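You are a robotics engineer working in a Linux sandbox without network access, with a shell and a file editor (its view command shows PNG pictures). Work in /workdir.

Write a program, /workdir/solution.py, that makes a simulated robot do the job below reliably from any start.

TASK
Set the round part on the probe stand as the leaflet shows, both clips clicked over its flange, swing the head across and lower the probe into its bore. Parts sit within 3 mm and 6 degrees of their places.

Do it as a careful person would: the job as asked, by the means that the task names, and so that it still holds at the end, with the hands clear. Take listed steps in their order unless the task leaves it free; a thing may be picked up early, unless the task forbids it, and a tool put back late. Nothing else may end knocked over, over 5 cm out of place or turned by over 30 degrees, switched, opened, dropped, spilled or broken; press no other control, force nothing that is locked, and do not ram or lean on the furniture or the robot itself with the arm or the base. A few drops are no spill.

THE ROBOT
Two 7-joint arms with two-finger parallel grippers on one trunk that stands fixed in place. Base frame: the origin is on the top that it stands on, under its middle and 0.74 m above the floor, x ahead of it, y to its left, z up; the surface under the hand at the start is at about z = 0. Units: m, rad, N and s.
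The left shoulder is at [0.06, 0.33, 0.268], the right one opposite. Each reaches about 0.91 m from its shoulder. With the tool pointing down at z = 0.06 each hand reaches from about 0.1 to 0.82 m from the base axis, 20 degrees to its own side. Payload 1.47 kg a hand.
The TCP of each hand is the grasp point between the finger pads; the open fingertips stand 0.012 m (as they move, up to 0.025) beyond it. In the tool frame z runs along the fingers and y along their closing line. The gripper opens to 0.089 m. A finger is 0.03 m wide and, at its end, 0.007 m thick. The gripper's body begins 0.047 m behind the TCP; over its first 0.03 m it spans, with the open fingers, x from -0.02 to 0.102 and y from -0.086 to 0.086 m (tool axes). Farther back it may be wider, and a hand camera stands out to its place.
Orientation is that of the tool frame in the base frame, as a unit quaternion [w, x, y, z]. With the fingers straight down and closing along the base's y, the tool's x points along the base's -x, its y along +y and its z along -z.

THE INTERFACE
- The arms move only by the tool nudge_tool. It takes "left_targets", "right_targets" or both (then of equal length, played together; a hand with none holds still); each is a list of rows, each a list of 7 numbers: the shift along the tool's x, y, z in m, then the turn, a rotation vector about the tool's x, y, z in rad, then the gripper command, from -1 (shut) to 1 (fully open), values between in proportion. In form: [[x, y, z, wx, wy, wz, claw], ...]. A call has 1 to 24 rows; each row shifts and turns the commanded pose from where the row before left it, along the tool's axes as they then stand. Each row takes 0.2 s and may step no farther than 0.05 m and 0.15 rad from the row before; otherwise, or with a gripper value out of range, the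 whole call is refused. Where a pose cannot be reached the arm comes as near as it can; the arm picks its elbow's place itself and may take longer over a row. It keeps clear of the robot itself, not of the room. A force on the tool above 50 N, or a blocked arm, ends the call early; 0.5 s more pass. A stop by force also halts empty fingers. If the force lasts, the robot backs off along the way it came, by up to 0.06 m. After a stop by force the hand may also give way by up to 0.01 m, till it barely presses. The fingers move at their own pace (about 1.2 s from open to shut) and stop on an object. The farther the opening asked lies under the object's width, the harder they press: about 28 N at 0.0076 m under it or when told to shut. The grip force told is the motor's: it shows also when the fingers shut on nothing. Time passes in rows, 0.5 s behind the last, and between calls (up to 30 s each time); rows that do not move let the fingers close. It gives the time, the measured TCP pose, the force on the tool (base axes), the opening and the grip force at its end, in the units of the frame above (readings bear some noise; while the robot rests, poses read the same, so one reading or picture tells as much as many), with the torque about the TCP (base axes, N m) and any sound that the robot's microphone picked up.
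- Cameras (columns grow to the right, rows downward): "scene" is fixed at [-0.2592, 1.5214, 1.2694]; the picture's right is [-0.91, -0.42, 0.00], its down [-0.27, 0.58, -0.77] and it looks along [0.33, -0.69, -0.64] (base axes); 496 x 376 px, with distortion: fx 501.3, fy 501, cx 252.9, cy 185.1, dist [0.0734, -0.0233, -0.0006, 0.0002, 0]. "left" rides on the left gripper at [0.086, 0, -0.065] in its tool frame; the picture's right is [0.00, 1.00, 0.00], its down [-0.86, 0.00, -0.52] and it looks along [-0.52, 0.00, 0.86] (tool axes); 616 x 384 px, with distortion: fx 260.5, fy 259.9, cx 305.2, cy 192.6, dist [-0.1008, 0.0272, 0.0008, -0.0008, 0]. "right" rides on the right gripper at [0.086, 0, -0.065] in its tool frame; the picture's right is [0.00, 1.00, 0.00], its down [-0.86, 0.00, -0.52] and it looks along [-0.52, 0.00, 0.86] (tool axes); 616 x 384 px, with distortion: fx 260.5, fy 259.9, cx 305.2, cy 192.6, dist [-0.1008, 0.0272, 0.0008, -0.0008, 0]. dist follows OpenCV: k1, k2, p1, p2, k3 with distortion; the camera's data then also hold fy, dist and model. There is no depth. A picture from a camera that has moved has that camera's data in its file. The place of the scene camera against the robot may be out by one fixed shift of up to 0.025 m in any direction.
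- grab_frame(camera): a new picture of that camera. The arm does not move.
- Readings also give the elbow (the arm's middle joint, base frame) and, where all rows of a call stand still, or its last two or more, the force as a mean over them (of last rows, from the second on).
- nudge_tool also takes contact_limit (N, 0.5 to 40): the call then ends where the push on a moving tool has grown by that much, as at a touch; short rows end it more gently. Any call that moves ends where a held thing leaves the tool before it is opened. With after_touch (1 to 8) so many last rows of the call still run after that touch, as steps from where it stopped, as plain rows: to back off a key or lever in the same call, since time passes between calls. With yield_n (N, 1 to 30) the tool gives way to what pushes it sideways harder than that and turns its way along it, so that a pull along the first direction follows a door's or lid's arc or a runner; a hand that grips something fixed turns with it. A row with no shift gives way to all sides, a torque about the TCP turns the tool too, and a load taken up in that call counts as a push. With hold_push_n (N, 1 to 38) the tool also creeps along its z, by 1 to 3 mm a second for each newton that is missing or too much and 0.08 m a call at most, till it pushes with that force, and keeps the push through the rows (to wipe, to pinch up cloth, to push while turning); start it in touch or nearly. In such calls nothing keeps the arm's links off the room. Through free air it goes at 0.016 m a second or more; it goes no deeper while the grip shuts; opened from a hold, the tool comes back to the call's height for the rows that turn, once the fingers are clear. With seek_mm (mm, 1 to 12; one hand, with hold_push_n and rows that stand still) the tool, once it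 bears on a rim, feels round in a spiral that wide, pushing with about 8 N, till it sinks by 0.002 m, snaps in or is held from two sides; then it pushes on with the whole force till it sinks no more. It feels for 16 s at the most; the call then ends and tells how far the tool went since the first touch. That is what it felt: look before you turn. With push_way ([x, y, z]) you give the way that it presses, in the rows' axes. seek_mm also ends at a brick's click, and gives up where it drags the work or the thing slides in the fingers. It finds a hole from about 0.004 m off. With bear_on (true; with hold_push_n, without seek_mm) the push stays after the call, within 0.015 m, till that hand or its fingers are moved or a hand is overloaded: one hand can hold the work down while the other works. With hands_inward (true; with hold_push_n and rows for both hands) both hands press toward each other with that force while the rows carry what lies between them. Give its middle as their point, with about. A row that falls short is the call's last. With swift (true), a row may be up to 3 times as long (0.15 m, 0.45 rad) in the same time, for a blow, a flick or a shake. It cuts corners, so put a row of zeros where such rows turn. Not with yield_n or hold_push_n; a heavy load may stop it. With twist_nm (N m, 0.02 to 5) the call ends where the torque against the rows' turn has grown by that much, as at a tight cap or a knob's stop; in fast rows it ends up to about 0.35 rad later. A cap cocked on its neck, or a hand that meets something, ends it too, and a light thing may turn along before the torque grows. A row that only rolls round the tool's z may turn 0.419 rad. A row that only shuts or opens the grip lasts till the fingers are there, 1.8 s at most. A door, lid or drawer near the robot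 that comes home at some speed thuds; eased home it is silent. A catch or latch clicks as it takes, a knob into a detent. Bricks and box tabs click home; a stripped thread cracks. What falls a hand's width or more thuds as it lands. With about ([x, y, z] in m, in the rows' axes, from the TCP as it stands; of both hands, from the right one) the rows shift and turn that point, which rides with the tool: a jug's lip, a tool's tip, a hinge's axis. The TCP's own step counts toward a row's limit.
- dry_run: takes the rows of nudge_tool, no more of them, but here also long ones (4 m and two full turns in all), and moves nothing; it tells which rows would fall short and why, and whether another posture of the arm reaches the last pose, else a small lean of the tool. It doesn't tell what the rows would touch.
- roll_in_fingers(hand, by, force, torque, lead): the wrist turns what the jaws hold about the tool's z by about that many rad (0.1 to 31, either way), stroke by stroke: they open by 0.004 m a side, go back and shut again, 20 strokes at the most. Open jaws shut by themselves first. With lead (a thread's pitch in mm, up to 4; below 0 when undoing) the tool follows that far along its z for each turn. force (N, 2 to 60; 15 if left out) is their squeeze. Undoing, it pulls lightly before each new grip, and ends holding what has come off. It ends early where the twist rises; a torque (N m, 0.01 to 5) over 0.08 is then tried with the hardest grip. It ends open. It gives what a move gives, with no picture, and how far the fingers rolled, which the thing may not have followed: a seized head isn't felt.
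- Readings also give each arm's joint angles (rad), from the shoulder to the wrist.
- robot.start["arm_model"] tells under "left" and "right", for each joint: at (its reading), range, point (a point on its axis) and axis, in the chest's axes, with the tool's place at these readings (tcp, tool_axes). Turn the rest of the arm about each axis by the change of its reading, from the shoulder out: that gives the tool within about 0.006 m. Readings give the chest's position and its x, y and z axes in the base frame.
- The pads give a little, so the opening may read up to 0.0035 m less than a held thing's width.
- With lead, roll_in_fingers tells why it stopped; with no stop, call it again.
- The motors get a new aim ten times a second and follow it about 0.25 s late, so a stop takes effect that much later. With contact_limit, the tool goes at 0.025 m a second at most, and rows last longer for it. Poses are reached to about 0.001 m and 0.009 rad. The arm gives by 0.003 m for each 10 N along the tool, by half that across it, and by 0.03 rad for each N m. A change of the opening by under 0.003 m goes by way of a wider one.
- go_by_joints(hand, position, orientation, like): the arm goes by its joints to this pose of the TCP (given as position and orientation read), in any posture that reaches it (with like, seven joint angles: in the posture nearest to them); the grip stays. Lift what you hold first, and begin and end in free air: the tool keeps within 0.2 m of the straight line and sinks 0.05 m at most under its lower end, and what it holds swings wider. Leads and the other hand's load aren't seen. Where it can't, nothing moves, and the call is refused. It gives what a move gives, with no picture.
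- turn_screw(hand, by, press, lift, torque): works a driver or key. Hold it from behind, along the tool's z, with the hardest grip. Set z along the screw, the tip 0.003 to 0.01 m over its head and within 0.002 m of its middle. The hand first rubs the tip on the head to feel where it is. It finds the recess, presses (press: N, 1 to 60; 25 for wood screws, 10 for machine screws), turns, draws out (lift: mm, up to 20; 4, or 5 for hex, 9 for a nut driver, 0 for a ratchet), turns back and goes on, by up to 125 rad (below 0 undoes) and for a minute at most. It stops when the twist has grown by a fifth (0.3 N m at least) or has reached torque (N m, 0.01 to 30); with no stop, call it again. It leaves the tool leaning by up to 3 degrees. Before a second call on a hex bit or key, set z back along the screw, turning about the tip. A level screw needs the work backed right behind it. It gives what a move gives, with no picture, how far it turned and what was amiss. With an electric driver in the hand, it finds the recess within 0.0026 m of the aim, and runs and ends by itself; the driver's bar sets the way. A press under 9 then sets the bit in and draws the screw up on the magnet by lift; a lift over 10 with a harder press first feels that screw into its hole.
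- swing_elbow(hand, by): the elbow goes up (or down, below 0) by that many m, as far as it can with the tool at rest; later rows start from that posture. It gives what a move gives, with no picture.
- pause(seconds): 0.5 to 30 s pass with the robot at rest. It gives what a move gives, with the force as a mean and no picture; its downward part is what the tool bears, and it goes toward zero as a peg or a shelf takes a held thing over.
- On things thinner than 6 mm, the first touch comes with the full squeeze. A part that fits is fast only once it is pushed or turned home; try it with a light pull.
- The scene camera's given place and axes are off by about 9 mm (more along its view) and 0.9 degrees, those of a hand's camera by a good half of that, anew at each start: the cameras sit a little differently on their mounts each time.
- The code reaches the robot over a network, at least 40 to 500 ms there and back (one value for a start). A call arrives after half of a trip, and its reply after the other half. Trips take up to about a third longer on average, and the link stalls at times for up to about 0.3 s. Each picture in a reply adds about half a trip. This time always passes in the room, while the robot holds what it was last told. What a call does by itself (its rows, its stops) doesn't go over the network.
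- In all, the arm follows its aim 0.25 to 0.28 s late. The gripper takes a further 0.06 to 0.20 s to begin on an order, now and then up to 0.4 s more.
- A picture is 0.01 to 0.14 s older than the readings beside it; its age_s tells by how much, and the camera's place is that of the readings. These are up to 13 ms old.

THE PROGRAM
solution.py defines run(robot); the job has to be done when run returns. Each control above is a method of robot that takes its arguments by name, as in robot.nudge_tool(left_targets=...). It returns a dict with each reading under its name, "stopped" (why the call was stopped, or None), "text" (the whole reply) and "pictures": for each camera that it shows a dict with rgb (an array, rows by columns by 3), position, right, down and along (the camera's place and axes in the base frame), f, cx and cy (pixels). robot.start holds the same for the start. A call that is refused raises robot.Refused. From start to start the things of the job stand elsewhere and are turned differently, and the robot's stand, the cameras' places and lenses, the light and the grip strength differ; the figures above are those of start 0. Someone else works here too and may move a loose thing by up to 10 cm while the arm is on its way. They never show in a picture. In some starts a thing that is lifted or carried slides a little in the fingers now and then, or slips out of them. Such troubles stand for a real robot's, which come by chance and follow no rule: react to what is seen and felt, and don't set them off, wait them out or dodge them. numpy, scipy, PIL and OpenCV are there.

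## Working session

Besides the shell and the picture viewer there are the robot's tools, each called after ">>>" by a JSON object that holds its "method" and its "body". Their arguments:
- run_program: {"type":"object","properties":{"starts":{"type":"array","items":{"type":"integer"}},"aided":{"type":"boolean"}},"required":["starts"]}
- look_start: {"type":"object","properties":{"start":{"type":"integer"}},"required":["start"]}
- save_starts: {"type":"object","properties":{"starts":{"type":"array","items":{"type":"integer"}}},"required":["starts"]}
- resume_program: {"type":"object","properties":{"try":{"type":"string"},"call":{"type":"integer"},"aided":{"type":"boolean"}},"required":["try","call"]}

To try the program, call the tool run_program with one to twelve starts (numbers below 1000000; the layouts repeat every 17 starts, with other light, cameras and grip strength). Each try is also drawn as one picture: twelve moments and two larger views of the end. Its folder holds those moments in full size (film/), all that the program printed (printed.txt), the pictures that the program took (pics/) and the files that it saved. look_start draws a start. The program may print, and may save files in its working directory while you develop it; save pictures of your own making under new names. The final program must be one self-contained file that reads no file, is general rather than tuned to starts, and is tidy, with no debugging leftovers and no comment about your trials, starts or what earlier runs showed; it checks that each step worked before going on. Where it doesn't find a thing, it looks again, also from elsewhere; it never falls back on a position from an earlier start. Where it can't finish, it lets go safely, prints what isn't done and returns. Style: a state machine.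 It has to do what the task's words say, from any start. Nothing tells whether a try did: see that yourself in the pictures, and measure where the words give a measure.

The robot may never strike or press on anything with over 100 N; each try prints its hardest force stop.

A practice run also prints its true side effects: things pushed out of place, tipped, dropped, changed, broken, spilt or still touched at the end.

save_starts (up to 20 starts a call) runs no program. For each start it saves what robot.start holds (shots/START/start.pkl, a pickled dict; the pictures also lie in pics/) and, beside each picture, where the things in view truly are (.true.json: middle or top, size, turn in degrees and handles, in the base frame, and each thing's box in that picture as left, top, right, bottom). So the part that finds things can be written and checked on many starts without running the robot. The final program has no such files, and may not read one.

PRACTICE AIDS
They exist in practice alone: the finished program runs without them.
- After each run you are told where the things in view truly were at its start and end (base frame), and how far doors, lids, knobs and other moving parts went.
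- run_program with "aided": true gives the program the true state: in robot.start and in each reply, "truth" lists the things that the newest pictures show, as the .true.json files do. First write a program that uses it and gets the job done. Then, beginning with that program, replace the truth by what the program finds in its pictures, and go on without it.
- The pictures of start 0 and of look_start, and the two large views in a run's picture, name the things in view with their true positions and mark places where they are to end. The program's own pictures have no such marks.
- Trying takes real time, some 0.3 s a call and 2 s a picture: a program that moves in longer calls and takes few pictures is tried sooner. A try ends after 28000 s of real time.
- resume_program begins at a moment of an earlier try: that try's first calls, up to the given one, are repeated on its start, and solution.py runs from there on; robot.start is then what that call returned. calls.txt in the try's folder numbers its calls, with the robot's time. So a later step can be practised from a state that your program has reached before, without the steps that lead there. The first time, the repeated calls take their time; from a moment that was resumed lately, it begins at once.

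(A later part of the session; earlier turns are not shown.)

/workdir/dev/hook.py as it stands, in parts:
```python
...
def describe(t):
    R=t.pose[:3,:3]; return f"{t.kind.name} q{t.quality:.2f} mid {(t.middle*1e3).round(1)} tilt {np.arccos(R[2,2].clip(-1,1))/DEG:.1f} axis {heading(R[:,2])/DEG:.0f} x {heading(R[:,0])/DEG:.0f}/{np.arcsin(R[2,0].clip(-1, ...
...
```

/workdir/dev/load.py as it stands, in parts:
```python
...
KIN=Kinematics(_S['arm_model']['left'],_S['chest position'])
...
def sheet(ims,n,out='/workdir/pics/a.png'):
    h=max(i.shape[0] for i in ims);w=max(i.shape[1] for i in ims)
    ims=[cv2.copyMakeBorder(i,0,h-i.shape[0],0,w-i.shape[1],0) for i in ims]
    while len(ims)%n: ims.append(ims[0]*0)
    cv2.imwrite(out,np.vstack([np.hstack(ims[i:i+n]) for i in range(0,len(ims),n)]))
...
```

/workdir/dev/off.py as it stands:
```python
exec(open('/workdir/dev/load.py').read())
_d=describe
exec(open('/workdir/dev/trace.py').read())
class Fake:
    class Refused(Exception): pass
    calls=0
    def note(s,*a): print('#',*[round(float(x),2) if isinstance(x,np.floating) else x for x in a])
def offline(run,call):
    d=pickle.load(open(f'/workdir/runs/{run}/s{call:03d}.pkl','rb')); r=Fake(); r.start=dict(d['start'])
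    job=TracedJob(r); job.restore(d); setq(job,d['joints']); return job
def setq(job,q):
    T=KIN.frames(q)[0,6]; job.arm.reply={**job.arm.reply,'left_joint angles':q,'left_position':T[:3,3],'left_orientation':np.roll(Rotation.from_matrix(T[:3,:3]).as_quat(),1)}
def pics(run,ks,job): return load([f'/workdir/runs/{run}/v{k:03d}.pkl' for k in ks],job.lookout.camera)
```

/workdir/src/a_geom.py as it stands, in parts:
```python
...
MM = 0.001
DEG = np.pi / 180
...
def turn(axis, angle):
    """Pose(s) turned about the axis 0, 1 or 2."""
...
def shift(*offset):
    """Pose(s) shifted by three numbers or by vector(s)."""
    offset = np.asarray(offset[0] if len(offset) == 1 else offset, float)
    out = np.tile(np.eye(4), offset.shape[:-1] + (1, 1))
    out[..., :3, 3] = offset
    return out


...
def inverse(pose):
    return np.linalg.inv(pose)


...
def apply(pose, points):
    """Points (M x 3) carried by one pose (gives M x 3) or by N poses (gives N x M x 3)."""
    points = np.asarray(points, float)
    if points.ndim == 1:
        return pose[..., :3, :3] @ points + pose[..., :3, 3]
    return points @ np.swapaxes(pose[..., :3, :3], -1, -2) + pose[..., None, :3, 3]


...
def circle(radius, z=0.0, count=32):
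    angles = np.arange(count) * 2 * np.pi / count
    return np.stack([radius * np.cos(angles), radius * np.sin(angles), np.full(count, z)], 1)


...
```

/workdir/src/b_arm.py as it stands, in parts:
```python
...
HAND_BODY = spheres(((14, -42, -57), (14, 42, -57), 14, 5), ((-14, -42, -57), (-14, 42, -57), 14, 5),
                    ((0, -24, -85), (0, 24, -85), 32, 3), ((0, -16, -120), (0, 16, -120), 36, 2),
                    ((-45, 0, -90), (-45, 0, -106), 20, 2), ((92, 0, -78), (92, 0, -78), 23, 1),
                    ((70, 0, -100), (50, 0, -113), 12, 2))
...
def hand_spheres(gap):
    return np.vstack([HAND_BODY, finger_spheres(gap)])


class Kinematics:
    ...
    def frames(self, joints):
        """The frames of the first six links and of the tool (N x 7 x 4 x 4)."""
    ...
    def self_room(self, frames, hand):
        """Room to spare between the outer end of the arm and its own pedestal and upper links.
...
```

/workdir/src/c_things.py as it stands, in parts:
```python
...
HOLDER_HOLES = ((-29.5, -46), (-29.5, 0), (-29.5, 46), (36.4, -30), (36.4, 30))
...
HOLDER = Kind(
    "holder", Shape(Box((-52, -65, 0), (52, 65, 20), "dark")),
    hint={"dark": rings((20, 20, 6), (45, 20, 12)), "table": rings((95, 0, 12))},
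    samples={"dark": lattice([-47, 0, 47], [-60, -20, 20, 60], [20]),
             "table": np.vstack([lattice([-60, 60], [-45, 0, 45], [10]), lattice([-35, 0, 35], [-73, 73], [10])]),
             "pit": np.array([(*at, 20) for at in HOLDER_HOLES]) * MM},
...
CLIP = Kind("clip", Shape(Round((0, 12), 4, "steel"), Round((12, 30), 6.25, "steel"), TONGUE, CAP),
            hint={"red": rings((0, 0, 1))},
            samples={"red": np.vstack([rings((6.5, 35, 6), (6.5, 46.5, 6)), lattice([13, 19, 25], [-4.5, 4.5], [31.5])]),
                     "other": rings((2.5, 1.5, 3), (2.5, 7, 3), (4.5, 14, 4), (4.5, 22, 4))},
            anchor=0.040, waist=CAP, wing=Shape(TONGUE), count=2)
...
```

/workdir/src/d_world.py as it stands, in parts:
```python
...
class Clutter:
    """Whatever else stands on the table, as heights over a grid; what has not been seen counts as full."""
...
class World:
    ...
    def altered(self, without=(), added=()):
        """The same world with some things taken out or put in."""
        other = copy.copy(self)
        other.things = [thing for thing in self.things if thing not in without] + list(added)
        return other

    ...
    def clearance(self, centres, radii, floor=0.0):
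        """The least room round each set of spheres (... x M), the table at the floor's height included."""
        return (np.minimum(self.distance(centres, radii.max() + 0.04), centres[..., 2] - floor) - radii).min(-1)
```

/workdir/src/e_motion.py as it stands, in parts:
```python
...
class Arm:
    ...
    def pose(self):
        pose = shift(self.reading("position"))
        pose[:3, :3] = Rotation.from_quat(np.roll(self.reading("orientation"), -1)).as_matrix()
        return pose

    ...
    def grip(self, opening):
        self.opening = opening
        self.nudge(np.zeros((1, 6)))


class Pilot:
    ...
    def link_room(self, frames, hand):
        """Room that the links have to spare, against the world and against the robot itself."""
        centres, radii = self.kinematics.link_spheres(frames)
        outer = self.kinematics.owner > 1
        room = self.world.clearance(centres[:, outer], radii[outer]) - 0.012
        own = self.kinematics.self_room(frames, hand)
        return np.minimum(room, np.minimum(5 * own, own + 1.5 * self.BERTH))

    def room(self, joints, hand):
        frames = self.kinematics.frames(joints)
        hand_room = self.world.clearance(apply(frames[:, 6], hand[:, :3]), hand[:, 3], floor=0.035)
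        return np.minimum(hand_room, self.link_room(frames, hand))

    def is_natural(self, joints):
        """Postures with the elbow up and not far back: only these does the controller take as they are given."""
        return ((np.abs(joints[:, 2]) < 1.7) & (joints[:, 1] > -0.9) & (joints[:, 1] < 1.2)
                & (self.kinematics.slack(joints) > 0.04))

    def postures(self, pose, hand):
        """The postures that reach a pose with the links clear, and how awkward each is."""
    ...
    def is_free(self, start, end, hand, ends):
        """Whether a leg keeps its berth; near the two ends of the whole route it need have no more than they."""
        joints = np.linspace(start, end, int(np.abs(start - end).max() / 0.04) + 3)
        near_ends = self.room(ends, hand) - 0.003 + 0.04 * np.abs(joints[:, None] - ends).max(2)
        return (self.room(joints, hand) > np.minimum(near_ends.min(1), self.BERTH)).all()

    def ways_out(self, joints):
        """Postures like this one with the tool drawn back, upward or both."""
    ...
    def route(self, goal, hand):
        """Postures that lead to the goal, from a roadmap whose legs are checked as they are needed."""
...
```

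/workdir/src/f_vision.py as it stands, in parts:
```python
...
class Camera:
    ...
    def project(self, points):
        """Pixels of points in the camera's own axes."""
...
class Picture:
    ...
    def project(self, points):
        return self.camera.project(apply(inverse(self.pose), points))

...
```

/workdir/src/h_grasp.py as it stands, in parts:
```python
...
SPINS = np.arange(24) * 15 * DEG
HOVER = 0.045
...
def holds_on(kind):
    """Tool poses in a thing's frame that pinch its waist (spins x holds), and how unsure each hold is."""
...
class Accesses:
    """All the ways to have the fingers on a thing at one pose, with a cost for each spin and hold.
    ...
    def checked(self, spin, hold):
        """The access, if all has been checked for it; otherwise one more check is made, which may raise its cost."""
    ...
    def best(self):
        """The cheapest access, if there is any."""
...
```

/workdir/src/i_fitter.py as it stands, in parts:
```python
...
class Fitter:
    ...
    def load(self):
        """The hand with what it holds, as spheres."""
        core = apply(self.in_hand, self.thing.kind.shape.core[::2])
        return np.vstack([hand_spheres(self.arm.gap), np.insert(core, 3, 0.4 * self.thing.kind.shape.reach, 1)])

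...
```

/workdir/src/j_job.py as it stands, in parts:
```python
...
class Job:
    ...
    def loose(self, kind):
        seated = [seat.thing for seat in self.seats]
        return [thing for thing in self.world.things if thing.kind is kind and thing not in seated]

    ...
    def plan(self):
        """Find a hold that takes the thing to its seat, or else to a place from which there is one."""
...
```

```bash
cd /workdir && cat > t.py <<'E'
exec(open('dev/off.py').read())
def groups(A):
    out={}
    for s in range(24):
        for t in np.unique(A.tilts):
            m=A.tilts==t
            for it in range(4):
                c=np.where(m,A.costs[s]+holds_on(CLIP)[1],np.inf)
                if not np.isfinite(c.min()): break
                if A.checked(s,c.argmin()): out.setdefault(round(t/DEG),[]).append((s*15,round(float(c.min()),1))); break
    return out
job=offline('018_start9',228); holds=holds_on(CLIP)[0]
for t in job.loose(CLIP):
    w=job.world.altered([t]); print(describe(t)); A=Accesses(job.pilot,w,CLIP,t.pose,holds,4*MM,(0,0.5))
    print(' tips ok',sorted({round(x/DEG) for x in A.tilts[np.isfinite(A.costs).any(0)]}))
    for k,v in sorted(groups(A).items()): print('  ',k,v)
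h=job.loose(HOLDER)[0]
for x,y in HOLDER_HOLES[1:4:2]:
    A=Accesses(job.pilot,w,CLIP,h.pose@shift(x*MM,y*MM,0.008),holds,3*MM,drop=6*MM); print('hole',x,y)
    for k,v in sorted(groups(A).items()):
        if abs(k)>=40: print('  ',k,len(v),min(c for s,c in v),[s for s,c in v])
E
time python t.py
```

```text
clip q0.63 mid [197.1 257.7   7.1] tilt 87.5 axis 152 x -118/-7
 tips ok [-90, -80, -70, -60, -50, -40, -30, 50, 60, 70, 80, 90]
clip q0.63 mid [403.2 420.5   7.3] tilt 88.3 axis 7 x -82/-2
 tips ok [-90, -80, -70, -60, -50, -40, -30, 50, 60, 70, 80, 90]
hole -29.5 0
   -60 8 3.3 [30, 45, 60, 75, 90, 105, 120, 300]
   -50 9 1.8 [30, 45, 60, 75, 90, 105, 120, 210, 300]
   -40 17 1.6 [45, 60, 75, 90, 105, 120, 135, 150, 165, 195, 210, 225, 240, 255, 270, 285, 300]
   40 17 1.6 [15, 30, 45, 60, 75, 90, 105, 120, 225, 240, 255, 270, 285, 300, 315, 330, 345]
   50 12 1.8 [30, 75, 90, 105, 120, 210, 225, 240, 255, 270, 285, 300]
   60 10 2.1 [75, 90, 105, 120, 225, 240, 255, 270, 285, 300]
   70 10 2.3 [75, 90, 105, 120, 225, 240, 255, 270, 285, 300]
   80 8 2.5 [105, 120, 225, 240, 255, 270, 285, 300]
hole 36.4 -30
   -60 4 3.3 [45, 90, 105, 285]
   -50 10 1.8 [15, 30, 45, 60, 75, 90, 105, 270, 285, 300]
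   -40 11 1.6 [30, 45, 60, 75, 90, 105, 240, 270, 285, 300, 315]
   40 11 1.6 [60, 90, 105, 120, 135, 210, 225, 240, 255, 270, 285]
   50 10 1.8 [90, 105, 120, 195, 210, 225, 240, 255, 270, 285]
   60 10 2.0 [90, 105, 120, 195, 210, 225, 240, 255, 270, 285]
   70 8 2.3 [90, 120, 210, 225, 240, 255, 270, 285]
   80 6 2.5 [210, 225, 240, 255, 270, 285]
real	0m52.975s
user	0m45.599s
sys	0m0.571s
```

```bash
cd /workdir && cat > t.py <<'E'
exec(open('dev/off.py').read())
job=offline('018_start9',228); holds,hc=holds_on(CLIP)
for t in job.loose(CLIP):
    w=job.world.altered([t]); print(describe(t)); A=Accesses(job.pilot,w,CLIP,t.pose,holds,4*MM,(0,0.5))
    for tl in np.unique(A.tilts):
        c=np.where(A.tilts==tl,A.costs+hc,np.inf)
        if not np.isfinite(c.min()): continue
        s,h=np.unravel_index(c.argmin(),c.shape); G=A.grips[s,h]
        f=lambda part,T=G: round(float(A.world.clearance(apply(T,part[:,:3]),part[:,3]))*1e3,1)
        U=shift(0,0,HOVER)@G; Q=KIN.postures(G); N=Q[job.pilot.is_natural(Q)] if len(Q) else Q
        F=KIN.frames(N) if len(N) else None
        print(round(tl/DEG),s*15,'c',c.min().round(1),'body',f(HAND_BODY),f(HAND_BODY,U),'open',f(A.opened),'shut',f(A.shut),'ik',len(Q),len(N),*( ['room',job.pilot.link_room(F,hand_spheres(.024)).max().round(3),'self',KIN.self_room(F,hand_spheres(.024)).max().round(3)] if len(N) else []))
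H=job.world.clutter.heights; im=cv2.applyColorMap((np.sqrt(H/0.276)*255).astype(np.uint8),cv2.COLORMAP_JET); im=cv2.resize(im,None,fx=5,fy=5,interpolation=0)
for t in job.world.things[1:]:
    c=(t.middle-Clutter.CORNER)/Clutter.CELL*5+2; cv2.circle(im,(int(c[1]),int(c[0])),6,(255,255,255),1)
cv2.imwrite('pics/a.png',im[::-1,::-1])
E
time python t.py
```

```text
clip q0.63 mid [197.1 257.7   7.1] tilt 87.5 axis 152 x -118/-7
-90 270 c 0.9 body 32.7 31.7 open -3.9 shut -4.0 ik 90 39 room 0.028 self 0.009
-80 270 c 1.1 body 14.3 13.3 open -4.3 shut -4.2 ik 70 32 room -0.048 self -0.009
-70 270 c 1.6 body -5.8 -6.8 open -4.8 shut -4.8 ik 0 0
-60 270 c 2.1 body -20.8 -21.9 open -3.5 shut -3.5 ik 0 0
-50 270 c 2.6 body -35.8 -36.9 open -2.5 shut -2.6 ik 0 0
-40 270 c 3.0 body -43.1 -44.1 open -3.0 shut -3.1 ik 49 18 room -0.55 self -0.11
-30 270 c 2.7 body -52.5 -53.6 open -2.1 shut -2.2 ik 90 33 room -0.576 self -0.115
50 90 c 2.6 body -48.5 -56.7 open -2.5 shut -2.6 ik 0 0
60 90 c 2.1 body -50.8 -51.9 open -3.5 shut -3.5 ik 0 0
70 90 c 1.6 body -44.1 -45.2 open -4.8 shut -4.8 ik 0 0
80 90 c 1.1 body -30.9 -32.0 open -4.3 shut -4.2 ik 73 36 room -0.275 self -0.055
90 90 c 0.9 body -17.5 -18.6 open -3.9 shut -4.0 ik 95 40 room -0.208 self -0.041
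clip q0.63 mid [403.2 420.5   7.3] tilt 88.3 axis 7 x -82/-2
-90 90 c 0.9 body -12.0 -12.0 open -3.9 shut -4.0 ik 109 55 room 0.002 self 0.117
-80 90 c 1.0 body -23.0 -23.0 open -4.3 shut -4.2 ik 103 46 room -0.032 self 0.116
-70 90 c 1.5 body -30.4 -30.4 open -4.8 shut -4.8 ik 93 39 room -0.055 self 0.118
-60 90 c 2.0 body -39.0 -39.0 open -3.5 shut -3.5 ik 87 33 room -0.055 self 0.118
-50 90 c 2.4 body -39.0 -39.0 open -9.5 shut -9.1 ik 67 22 room -0.055 self 0.118
-40 90 c 2.7 body -39.0 -39.0 open -15.0 shut -14.6 ik 46 12 room -0.055 self 0.117
-30 90 c 2.6 body -39.0 -39.0 open -16.0 shut -16.0 ik 45 9 room -0.055 self 0.103
50 270 c 2.4 body -39.0 -39.0 open -9.5 shut -9.1 ik 70 25 room -0.055 self 0.118
60 270 c 2.0 body -39.0 -39.0 open -3.5 shut -3.5 ik 89 35 room -0.055 self 0.118
70 270 c 1.5 body -30.4 -30.4 open -4.8 shut -4.8 ik 99 43 room -0.055 self 0.118
80 270 c 1.0 body -26.0 -26.0 open -4.3 shut -4.2 ik 106 49 room -0.032 self 0.117
90 270 c 0.9 body -26.0 -26.0 open -3.9 shut -4.0 ik 112 56 room 0.002 self 0.117
real	0m1.853s
user	0m1.557s
sys	0m0.323s
```

View /workdir/pics/a.png

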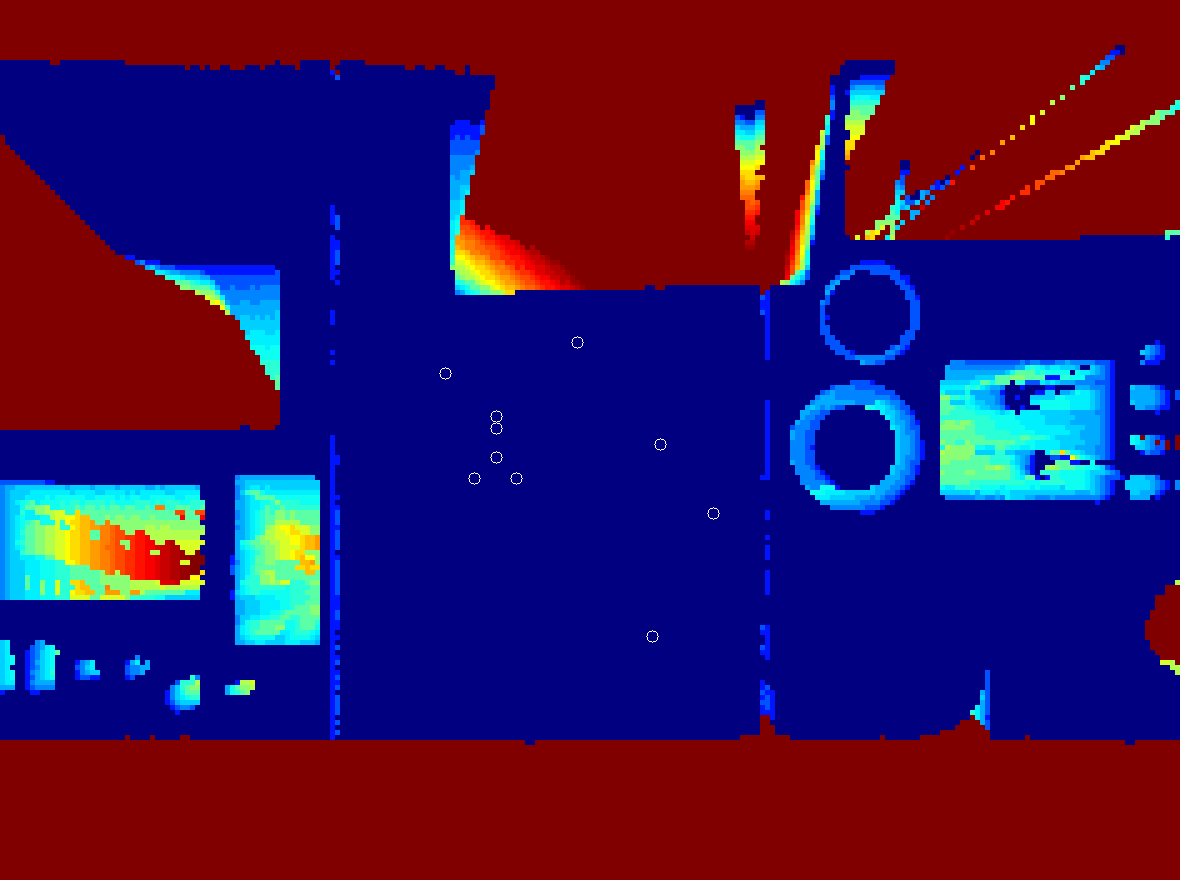

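```bash
cd /workdir && cat > t.py <<'E'
exec(open('dev/off.py').read())
job=offline('018_start4',262)
P=pics('018_start4',[1,3,8,9],job)
# truth: middle .584 .422, turned -97, size .42 x .193 x .265
T=shift(.584,.422,0)@turn(2,-7*DEG); ims=[]
for p in P:
    im=np.ascontiguousarray(p.rgb[:,:,::-1].astype(np.uint8))
    for xa,col in ((0,(0,0,255)),(0.04,(0,255,0)),(0.0965,(255,0,0))):
        for y in (-.21,.21):
            L=apply(T,np.linspace([-.0965,y,0],[xa,y,.265],30)); cv2.polylines(im,[p.project(L).clip(-2000,2000).astype(np.int32)],False,col,1)
    cv2.polylines(im,[p.project(apply(T,np.linspace([-.0965,-.21,0],[-.0965,.21,0],30))).clip(-2000,2000).astype(np.int32)],False,(255,0,255),1)
    ims.append(im)
sheet(ims,2)
job.plan(); t=job.target; a=job.access; setq(job,a.joints); print(a.joints)
f=job.fitter; f.thing=t; f.in_hand=inverse(a.hold); job.world.things.remove(t); job.arm.reply['left_finger_gap']=0.016
seat=job.goal; holds=turn(2,SPINS)[:,None]@a.hold
A=Accesses(job.pilot,job.world,CLIP,seat.pose,holds,3*MM,drop=seat.drop); b=A.best(); print(b.joints,b.grip[:3,3],b.grip[:3,2])
hand=f.load(); pl=job.pilot
for q in (a.joints,b.joints):
    W=pl.ways_out(q); print(np.c_[W,pl.room(W,hand)*1e3,pl.is_natural(W),[pl.is_free(q,x,hand,np.array([a.joints,b.joints])) for x in W]])
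t0=time.time()
try: print(np.array(pl.route(b.joints,hand)))
except Setback as e: print(e)
print(time.time()-t0)
E
time python t.py
```

```text
# option the holder 6.52 lean [8, 80] [-48.9  -0.   30.5]
[ 0.78  -0.549 -1.272  2.751  2.473 -0.844 -1.967]
[ 1.279  0.857 -0.91   2.091  0.158  1.895  2.567] [0.259 0.282 0.062] [-0.854  0.491 -0.174]
[[ 0.78  -0.549 -1.272  2.751  2.473 -0.844 -1.967  2.278  1.     1.   ]
 [ 0.683 -0.671 -1.095  2.684  2.524 -1.051 -1.967 28.     1.     1.   ]
 [ 0.66  -0.748 -0.983  2.59   2.578 -1.225 -1.967 28.     1.     1.   ]
 [ 0.634 -0.699 -1.026  2.693  2.547 -1.089 -1.967 28.     1.     1.   ]
 [ 0.626 -0.777 -0.911  2.571  2.614 -1.29  -1.967 28.     1.     1.   ]
 [ 0.587 -0.811 -0.815  2.533  2.666 -1.384 -1.967 28.     1.     1.   ]
 [ 0.654 -0.804 -0.771  2.326  2.716 -1.569 -1.967 28.     1.     1.   ]
 [ 0.139 -0.572 -0.515  2.154  2.927 -1.631 -2.367 28.     0.     1.   ]
 [ 0.993  1.182 -2.655  2.155  0.372  2.136 -0.7   28.     0.     0.   ]]
[[  1.279   0.857  -0.91    2.091   0.158   1.895   2.567   9.9     1.      1.   ]
 [  1.185   0.918  -0.869   1.881   0.152   2.01    2.567  -5.938   1.      0.   ]
 [  1.083   0.995  -0.829   1.642   0.152   2.137   2.567 -50.353   1.      0.   ]
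 [  1.363   0.728  -1.024   2.106   0.068   2.002   2.567  22.98    1.      1.   ]
 [  1.205   0.804  -0.92    1.845   0.065   2.13    2.567 -14.402   1.      0.   ]
 [  1.442   0.492  -1.127   2.062  -0.079   2.199   2.633  27.841   1.      1.   ]
 [  1.159   0.806  -0.95    1.616  -0.004   2.333   2.5   -27.858   1.      0.   ]
 [  1.402   0.183  -1.045   1.851  -0.227   2.558   2.767  -5.768   1.      0.   ]
 [  1.202   0.722  -1.052   1.487  -0.159   2.526   2.367  28.      1.      0.   ]]
no clear way for the arm
24.07173442840576
real	0m31.116s
user	0m32.284s
sys	0m0.528s
```

View /workdir/pics/a.png

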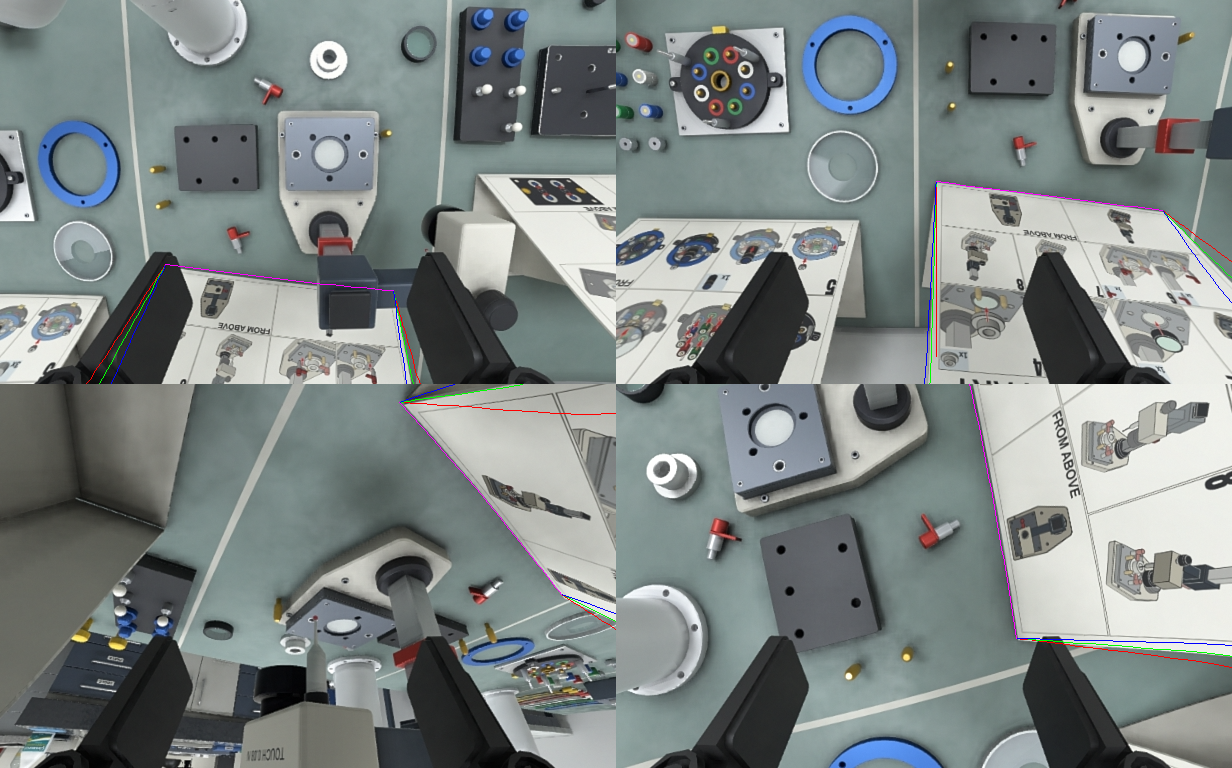

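```bash
cd /workdir; ls; wc -l src/*.py dev/*.py; cat mk.sh; cat src/a_geom.py src/b_arm.py
```

```text
__pycache__
dev
lg
mk.sh
pics
runs
shots
solution.py
src
start0
t.py
   152 src/a_geom.py
   127 src/b_arm.py
   139 src/c_things.py
    73 src/d_world.py
   185 src/e_motion.py
   280 src/f_vision.py
    58 src/g_lookout.py
   126 src/h_grasp.py
   112 src/i_fitter.py
   201 src/j_job.py
    57 dev/ba.py
    26 dev/collect1.py
    34 dev/collect2.py
    37 dev/dbg.py
    30 dev/hook.py
    38 dev/kin0.py
    88 dev/lib0.py
    34 dev/load.py
    18 dev/meas.py
    16 dev/mos.py
    13 dev/off.py
    12 dev/phys1.py
    43 dev/physlib.py
    51 dev/plan0.py
     5 dev/show.py
    37 dev/trace.py
    13 dev/truths.py
    19 dev/view.py
    14 dev/x.py
  2038 total
#!/bin/bash
cd /workdir; cat src/*.py $(for f in "$@"; do echo dev/$f.py; done) > solution.py; python -m py_compile solution.py && wc -l solution.py
"""Mount the round part on the probe stand, clip it, swing the head across and lower the probe.

Units are m, rad, N and s.  A pose is a 4 x 4 matrix; unless named otherwise it is in the base frame.
"""
import contextlib
import copy
import itertools
from dataclasses import dataclass
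from functools import cache, cached_property

import cv2
import numpy as np
from scipy import ndimage
from scipy.linalg import block_diag
from scipy.sparse import csgraph
from scipy.spatial.transform import Rotation

MM = 0.001
DEG = np.pi / 180
UP = np.array([0.0, 0.0, 1.0])


class Setback(Exception):
    """A step did not work out; the state machine may try it again."""


class NoWay(Setback):
    """The arm cannot get to a pose; another one may do."""


# ---------------------------------------------------------------- poses

def turn(axis, angle):
    """Pose(s) turned about the axis 0, 1 or 2."""
    angle = np.asarray(angle, float)
    i, j = (axis + 1) % 3, (axis + 2) % 3
    out = np.tile(np.eye(4), angle.shape + (1, 1))
    out[..., i, i] = out[..., j, j] = np.cos(angle)
    out[..., j, i] = np.sin(angle)
    out[..., i, j] = -np.sin(angle)
    return out


def shift(*offset):
    """Pose(s) shifted by three numbers or by vector(s)."""
    offset = np.asarray(offset[0] if len(offset) == 1 else offset, float)
    out = np.tile(np.eye(4), offset.shape[:-1] + (1, 1))
    out[..., :3, 3] = offset
    return out


def motion(step):
    """Pose(s) from six numbers: a shift and a rotation vector."""
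    step = np.array(step, float)
    out = shift(step[..., :3])
    out[..., :3, :3] = Rotation.from_rotvec(step[..., 3:].reshape(-1, 3)).as_matrix().reshape(step.shape[:-1] + (3, 3))
    return out


def inverse(pose):
    return np.linalg.inv(pose)


def difference(start, end):
    """The six numbers that lead from one pose to another, in the first one's axes."""
    step = inverse(start) @ end
    return np.concatenate([step[:3, 3], Rotation.from_matrix(step[:3, :3]).as_rotvec()])


def apply(pose, points):
    """Points (M x 3) carried by one pose (gives M x 3) or by N poses (gives N x M x 3)."""
    points = np.asarray(points, float)
    if points.ndim == 1:
        return pose[..., :3, :3] @ points + pose[..., :3, 3]
    return points @ np.swapaxes(pose[..., :3, :3], -1, -2) + pose[..., None, :3, 3]


def length(vectors):
    return np.sqrt(np.square(vectors).sum(-1))


def wrap(angle):
    return (angle + np.pi) % (2 * np.pi) - np.pi


def heading(vector):
    return np.arctan2(vector[..., 1], vector[..., 0])


def ramp(values, zero, one):
    return np.clip((values - zero) / (one - zero), 0, 1)


def circle(radius, z=0.0, count=32):
    angles = np.arange(count) * 2 * np.pi / count
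    return np.stack([radius * np.cos(angles), radius * np.sin(angles), np.full(count, z)], 1)


# ---------------------------------------------------------------- shapes

class Box:
    """A box between two corners (given in mm)."""

    def __init__(self, low, high, colour=None):
        self.low, self.high, self.colour = np.array(low) * MM, np.array(high) * MM, colour
        self.vertices = np.array(list(itertools.product(*zip(self.low, self.high))))

    def distance(self, points):
        beyond = np.maximum(self.low - points, points - self.high)
        return length(np.maximum(beyond, 0)) + np.minimum(beyond.max(-1), 0)


class Round:
    """An upright cylinder or cone between two heights (given in mm)."""

    def __init__(self, heights, radii, colour=None, at=(0, 0)):
        self.heights, self.radii = np.array(heights) * MM, np.broadcast_to(radii, 2) * MM
        self.at, self.colour = np.array([*at, 0]) * MM, colour
        self.vertices = np.vstack([circle(r, z) for r, z in zip(self.radii, self.heights)]) + self.at

    def distance(self, points):
        z = points[..., 2]
        out = length(points[..., :2] - self.at[:2]) - np.interp(z, self.heights, self.radii)
        over = np.maximum(self.heights[0] - z, z - self.heights[1])
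        return np.hypot(np.maximum(out, 0), np.maximum(over, 0)) + np.minimum(np.maximum(out, over), 0)


class Shape:
    """A rigid body made of convex pieces."""

    def __init__(self, *pieces):
        self.pieces = pieces
        self.vertices = np.vstack([piece.vertices for piece in pieces])
        self.middle = (self.vertices.min(0) + self.vertices.max(0)) / 2
        self.reach = length(self.vertices - self.middle).max()
        self.core = np.vstack([0.4 * p.vertices[::len(p.vertices) // 8] + 0.6 * p.vertices.mean(0) for p in pieces])

    def distance(self, pose, points, horizon):
        """Distance of points (M x 3) from the body; those well beyond the horizon read as the horizon."""
        out = np.full(len(points), horizon)
        near = np.square(points - apply(pose, self.middle)).sum(-1) < (self.reach + horizon) ** 2
        if near.any():
            local = apply(inverse(pose), points[near])
            out[near] = np.min([piece.distance(local) for piece in self.pieces], 0)
        return out


def spheres(*chains):
    """Rows of centre and radius from chains of (from, to, radius, count), given in mm."""
    return np.array([[*centre, radius] for start, end, radius, count in chains
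                     for centre in np.linspace(start, end, count)]) * MM


# ---------------------------------------------------------------- the robot's build

FULL_GAP = 0.0888
PAD_HALF_WIDTH, PAD_LENGTH, PAD_THICKNESS = 0.015, 0.038, 0.007
UPPER_ARM, FOREARM, WRIST = (0.0525, 0, 0.293), (-0.0775, 0, 0.3425), (-0.076, 0, 0.247)
HAND_BODY = spheres(((14, -42, -57), (14, 42, -57), 14, 5), ((-14, -42, -57), (-14, 42, -57), 14, 5),
                    ((0, -24, -85), (0, 24, -85), 32, 3), ((0, -16, -120), (0, 16, -120), 36, 2),
                    ((-45, 0, -90), (-45, 0, -106), 20, 2), ((92, 0, -78), (92, 0, -78), 23, 1),
                    ((70, 0, -100), (50, 0, -113), 12, 2))
LINKS = {1: spheres(((0, 10, 0), (0, -75, 0), 47, 3), ((0, -80, 50), (0, -75, 105), 42, 2),
                    ((0, -35, 120), (0, 0, 125), 45, 2), ((0, 0, 165), (0, 0, 200), 45, 2)),
         2: spheres(((-35, -12, -60), (0, -35, 0), 45, 3)),
         3: spheres(((0, 10, 0), (0, 80, 0), 43, 3), ((-25, 75, 35), (-70, 65, 100), 40, 3),
                    ((-77, 20, 120), (-77, 0, 185), 40, 3)),
         4: spheres(((0, 10, -135), (0, 60, -85), 35, 3), ((0, 65, -45), (0, 65, 0), 34, 2)),
         5: spheres(((0, 25, 0), (0, -40, 0), 37, 3), ((-38, -20, 0), (-38, -20, 35), 36, 2),
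                    ((-76, 0, -3), (-76, 0, 95), 40, 4))}
PEDESTAL = Shape(Round((0, 12), 64), Round((12, 270), (46, 52)), Box((-85, -25, 10), (-40, 25, 50)))
MAST = Shape(Round((0, 110), 52), Box((-145, -35, 85), (85, 35, 125)), Box((-70, -20, 120), (20, 20, 330)),
             Box((-120, -20, 330), (-30, 20, 540)), Box((-180, -20, 540), (-80, 20, 800)))


def fingertip(gap):
    """How far the fingertips stand beyond the TCP: the fingers swing on parallel links."""
    return np.sqrt(0.055 ** 2 - (gap / 2 - 0.0089) ** 2) - 0.030


def finger_spheres(gap, fine=False):
    """Both fingers with their knuckles; the fine model follows the pads to about a millimetre."""
    y, z = gap / 2 / MM, fingertip(gap) / MM
    chains = [((-7, y + 11, z - 43), (7, y + 11, z - 43), 10, 2),
              ((0, y + 26, z - 58), (0, 50 + 0.62 * y, z - 72), 13, 2)]
    if fine:
        chains += [((-12, y + 3.5, z - back), (12, y + 3.5, z - back), 3.5, 7) for back in (3.5, 8, 13, 19, 26, 33)]
        chains += [((-14, y + out, z - 1), (14, y + out, z - 1), 1, 7) for out in (1, 6)]
        chains += [((x, y + 9, z - 9), (x, y + 9, z - 30), 4, 4) for x in (-5, 5)]
    else:
        chains += [((x, y + 5, z - 7), (x, y + 5, z - 27), 9, 3) for x in (-8, 8)]
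    one = spheres(*chains)
    return np.vstack([one, one * [1, -1, 1, 1]])


def hand_spheres(gap):
    return np.vstack([HAND_BODY, finger_spheres(gap)])


class Kinematics:
    """One arm: seven joints that turn in turn about z and y when it stands straight up."""

    def __init__(self, model, chest):
        self.shoulder = np.array(model["point"][0]) + chest
        self.sense = np.where(np.arange(7) % 2, 1, np.sign(model["axis"][0][2]))
        self.low, self.high = np.array(model["range"]).T
        self.base = shift(self.shoulder * [1, 1, 0])
        self.owner = np.concatenate([np.full(len(s), joint) for joint, s in LINKS.items()])

    def frames(self, joints):
        """The frames of the first six links and of the tool (N x 7 x 4 x 4)."""
        joints = np.atleast_2d(joints) * self.sense
        offsets = {0: self.shoulder, 2: UPPER_ARM, 4: FOREARM, 6: WRIST}
        frame, out = np.eye(4), []
        for j in range(7):
            step = turn(1 if j % 2 else 2, joints[:, j] + (np.pi if j == 6 else 0))
            if j == 2:
                frame = frame @ step @ shift(offsets[j])
            else:
                frame = frame @ shift(offsets[j]) @ step if j in offsets else frame @ step
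            out.append(frame)
        return np.stack(out, 1)

    def postures(self, pose, last=np.linspace(-2.9, 2.9, 88)):
        """The postures that reach a tool pose, for a row of angles of the last joint."""
        hand = pose @ turn(2, np.pi - last * self.sense[6])
        to_wrist = apply(hand, -np.array(WRIST)) - self.shoulder
        hand, hinge = hand[:, :3, :3], hand[:, :3, 1]
        upper, fore = length(UPPER_ARM), length(FOREARM)
        straight = np.arctan2(UPPER_ARM[0], UPPER_ARM[2]) - np.arctan2(FOREARM[0], FOREARM[2])
        found = []
        with np.errstate(invalid="ignore"):
            elbow = straight + np.arccos((length(to_wrist) ** 2 - upper ** 2 - fore ** 2) / (2 * upper * fore))
            unbend = turn(1, -elbow)[:, :3, :3]
            local = unbend @ UPPER_ARM + FOREARM
            flat = to_wrist - (to_wrist * hinge).sum(1, keepdims=True) * hinge
            span = length(flat)[:, None]
            cosine = local[:, 2:] / span
            for side in (1, -1):
                z = (cosine * flat + side * np.sqrt(1 - cosine ** 2) * np.cross(hinge, flat)) / span
                x = (to_wrist - local[:, 2:] * z) / local[:, :1]
                forearm = np.stack([x, np.cross(z, x), z], 2)
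                arm, wrist = forearm @ unbend, forearm.transpose(0, 2, 1) @ hand
                for way in (1, -1):
                    found.append(np.stack([
                        heading(way * arm[:, :, 2]), way * np.arccos(np.clip(arm[:, 2, 2], -1, 1)),
                        np.arctan2(way * arm[:, 2, 1], -way * arm[:, 2, 0]), elbow,
                        np.arctan2(-wrist[:, 0, 1], wrist[:, 1, 1]), np.arctan2(-wrist[:, 2, 0], wrist[:, 2, 2]),
                        last * self.sense[6]], 1) * self.sense)
            found = np.concatenate(found)
            return found[self.slack(found) > 0.02]

    def slack(self, joints):
        """How far the joints are from the nearest end of their ranges."""
        return np.minimum(joints - self.low, self.high - joints).min(-1)

    def link_spheres(self, frames):
        """Centres (N x M x 3) and radii of the spheres that fill the links."""
        centres = np.concatenate([apply(frames[:, joint], s[:, :3]) for joint, s in LINKS.items()], 1)
        return centres, np.concatenate([s[:, 3] for s in LINKS.values()])

    def self_room(self, frames, hand):
        """Room to spare between the outer end of the arm and its own pedestal and upper links.

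        The controller keeps a berth of its own, a smaller one for the fingers and what they hold.
        """
        centres, radii = self.link_spheres(frames)
        centres = np.concatenate([centres, apply(frames[:, 6], hand[:, :3])], 1)
        radii = np.concatenate([radii, hand[:, 3]])
        owner = np.concatenate([self.owner, np.full(len(hand), 6)])
        outer = owner >= 4
        berth = np.concatenate([np.full(len(self.owner), 0.028), np.where(hand[:, 2] > -0.03, 0.014, 0.024)])
        room = PEDESTAL.pieces[1].distance(centres[:, outer] - self.base[:3, 3])
        room = (room - (radii + berth)[outer]).min(1)
        for first, second in ((owner <= 2, outer), (owner == 3, owner == 6)):
            a, b = centres[:, first], centres[:, second]
            square = (a * a).sum(-1)[:, :, None] + (b * b).sum(-1)[:, None] - 2 * a @ b.transpose(0, 2, 1)
            room = np.minimum(room, (np.sqrt(square) - radii[first, None] - radii[second]).min((1, 2)) - 0.03)
        return room
```

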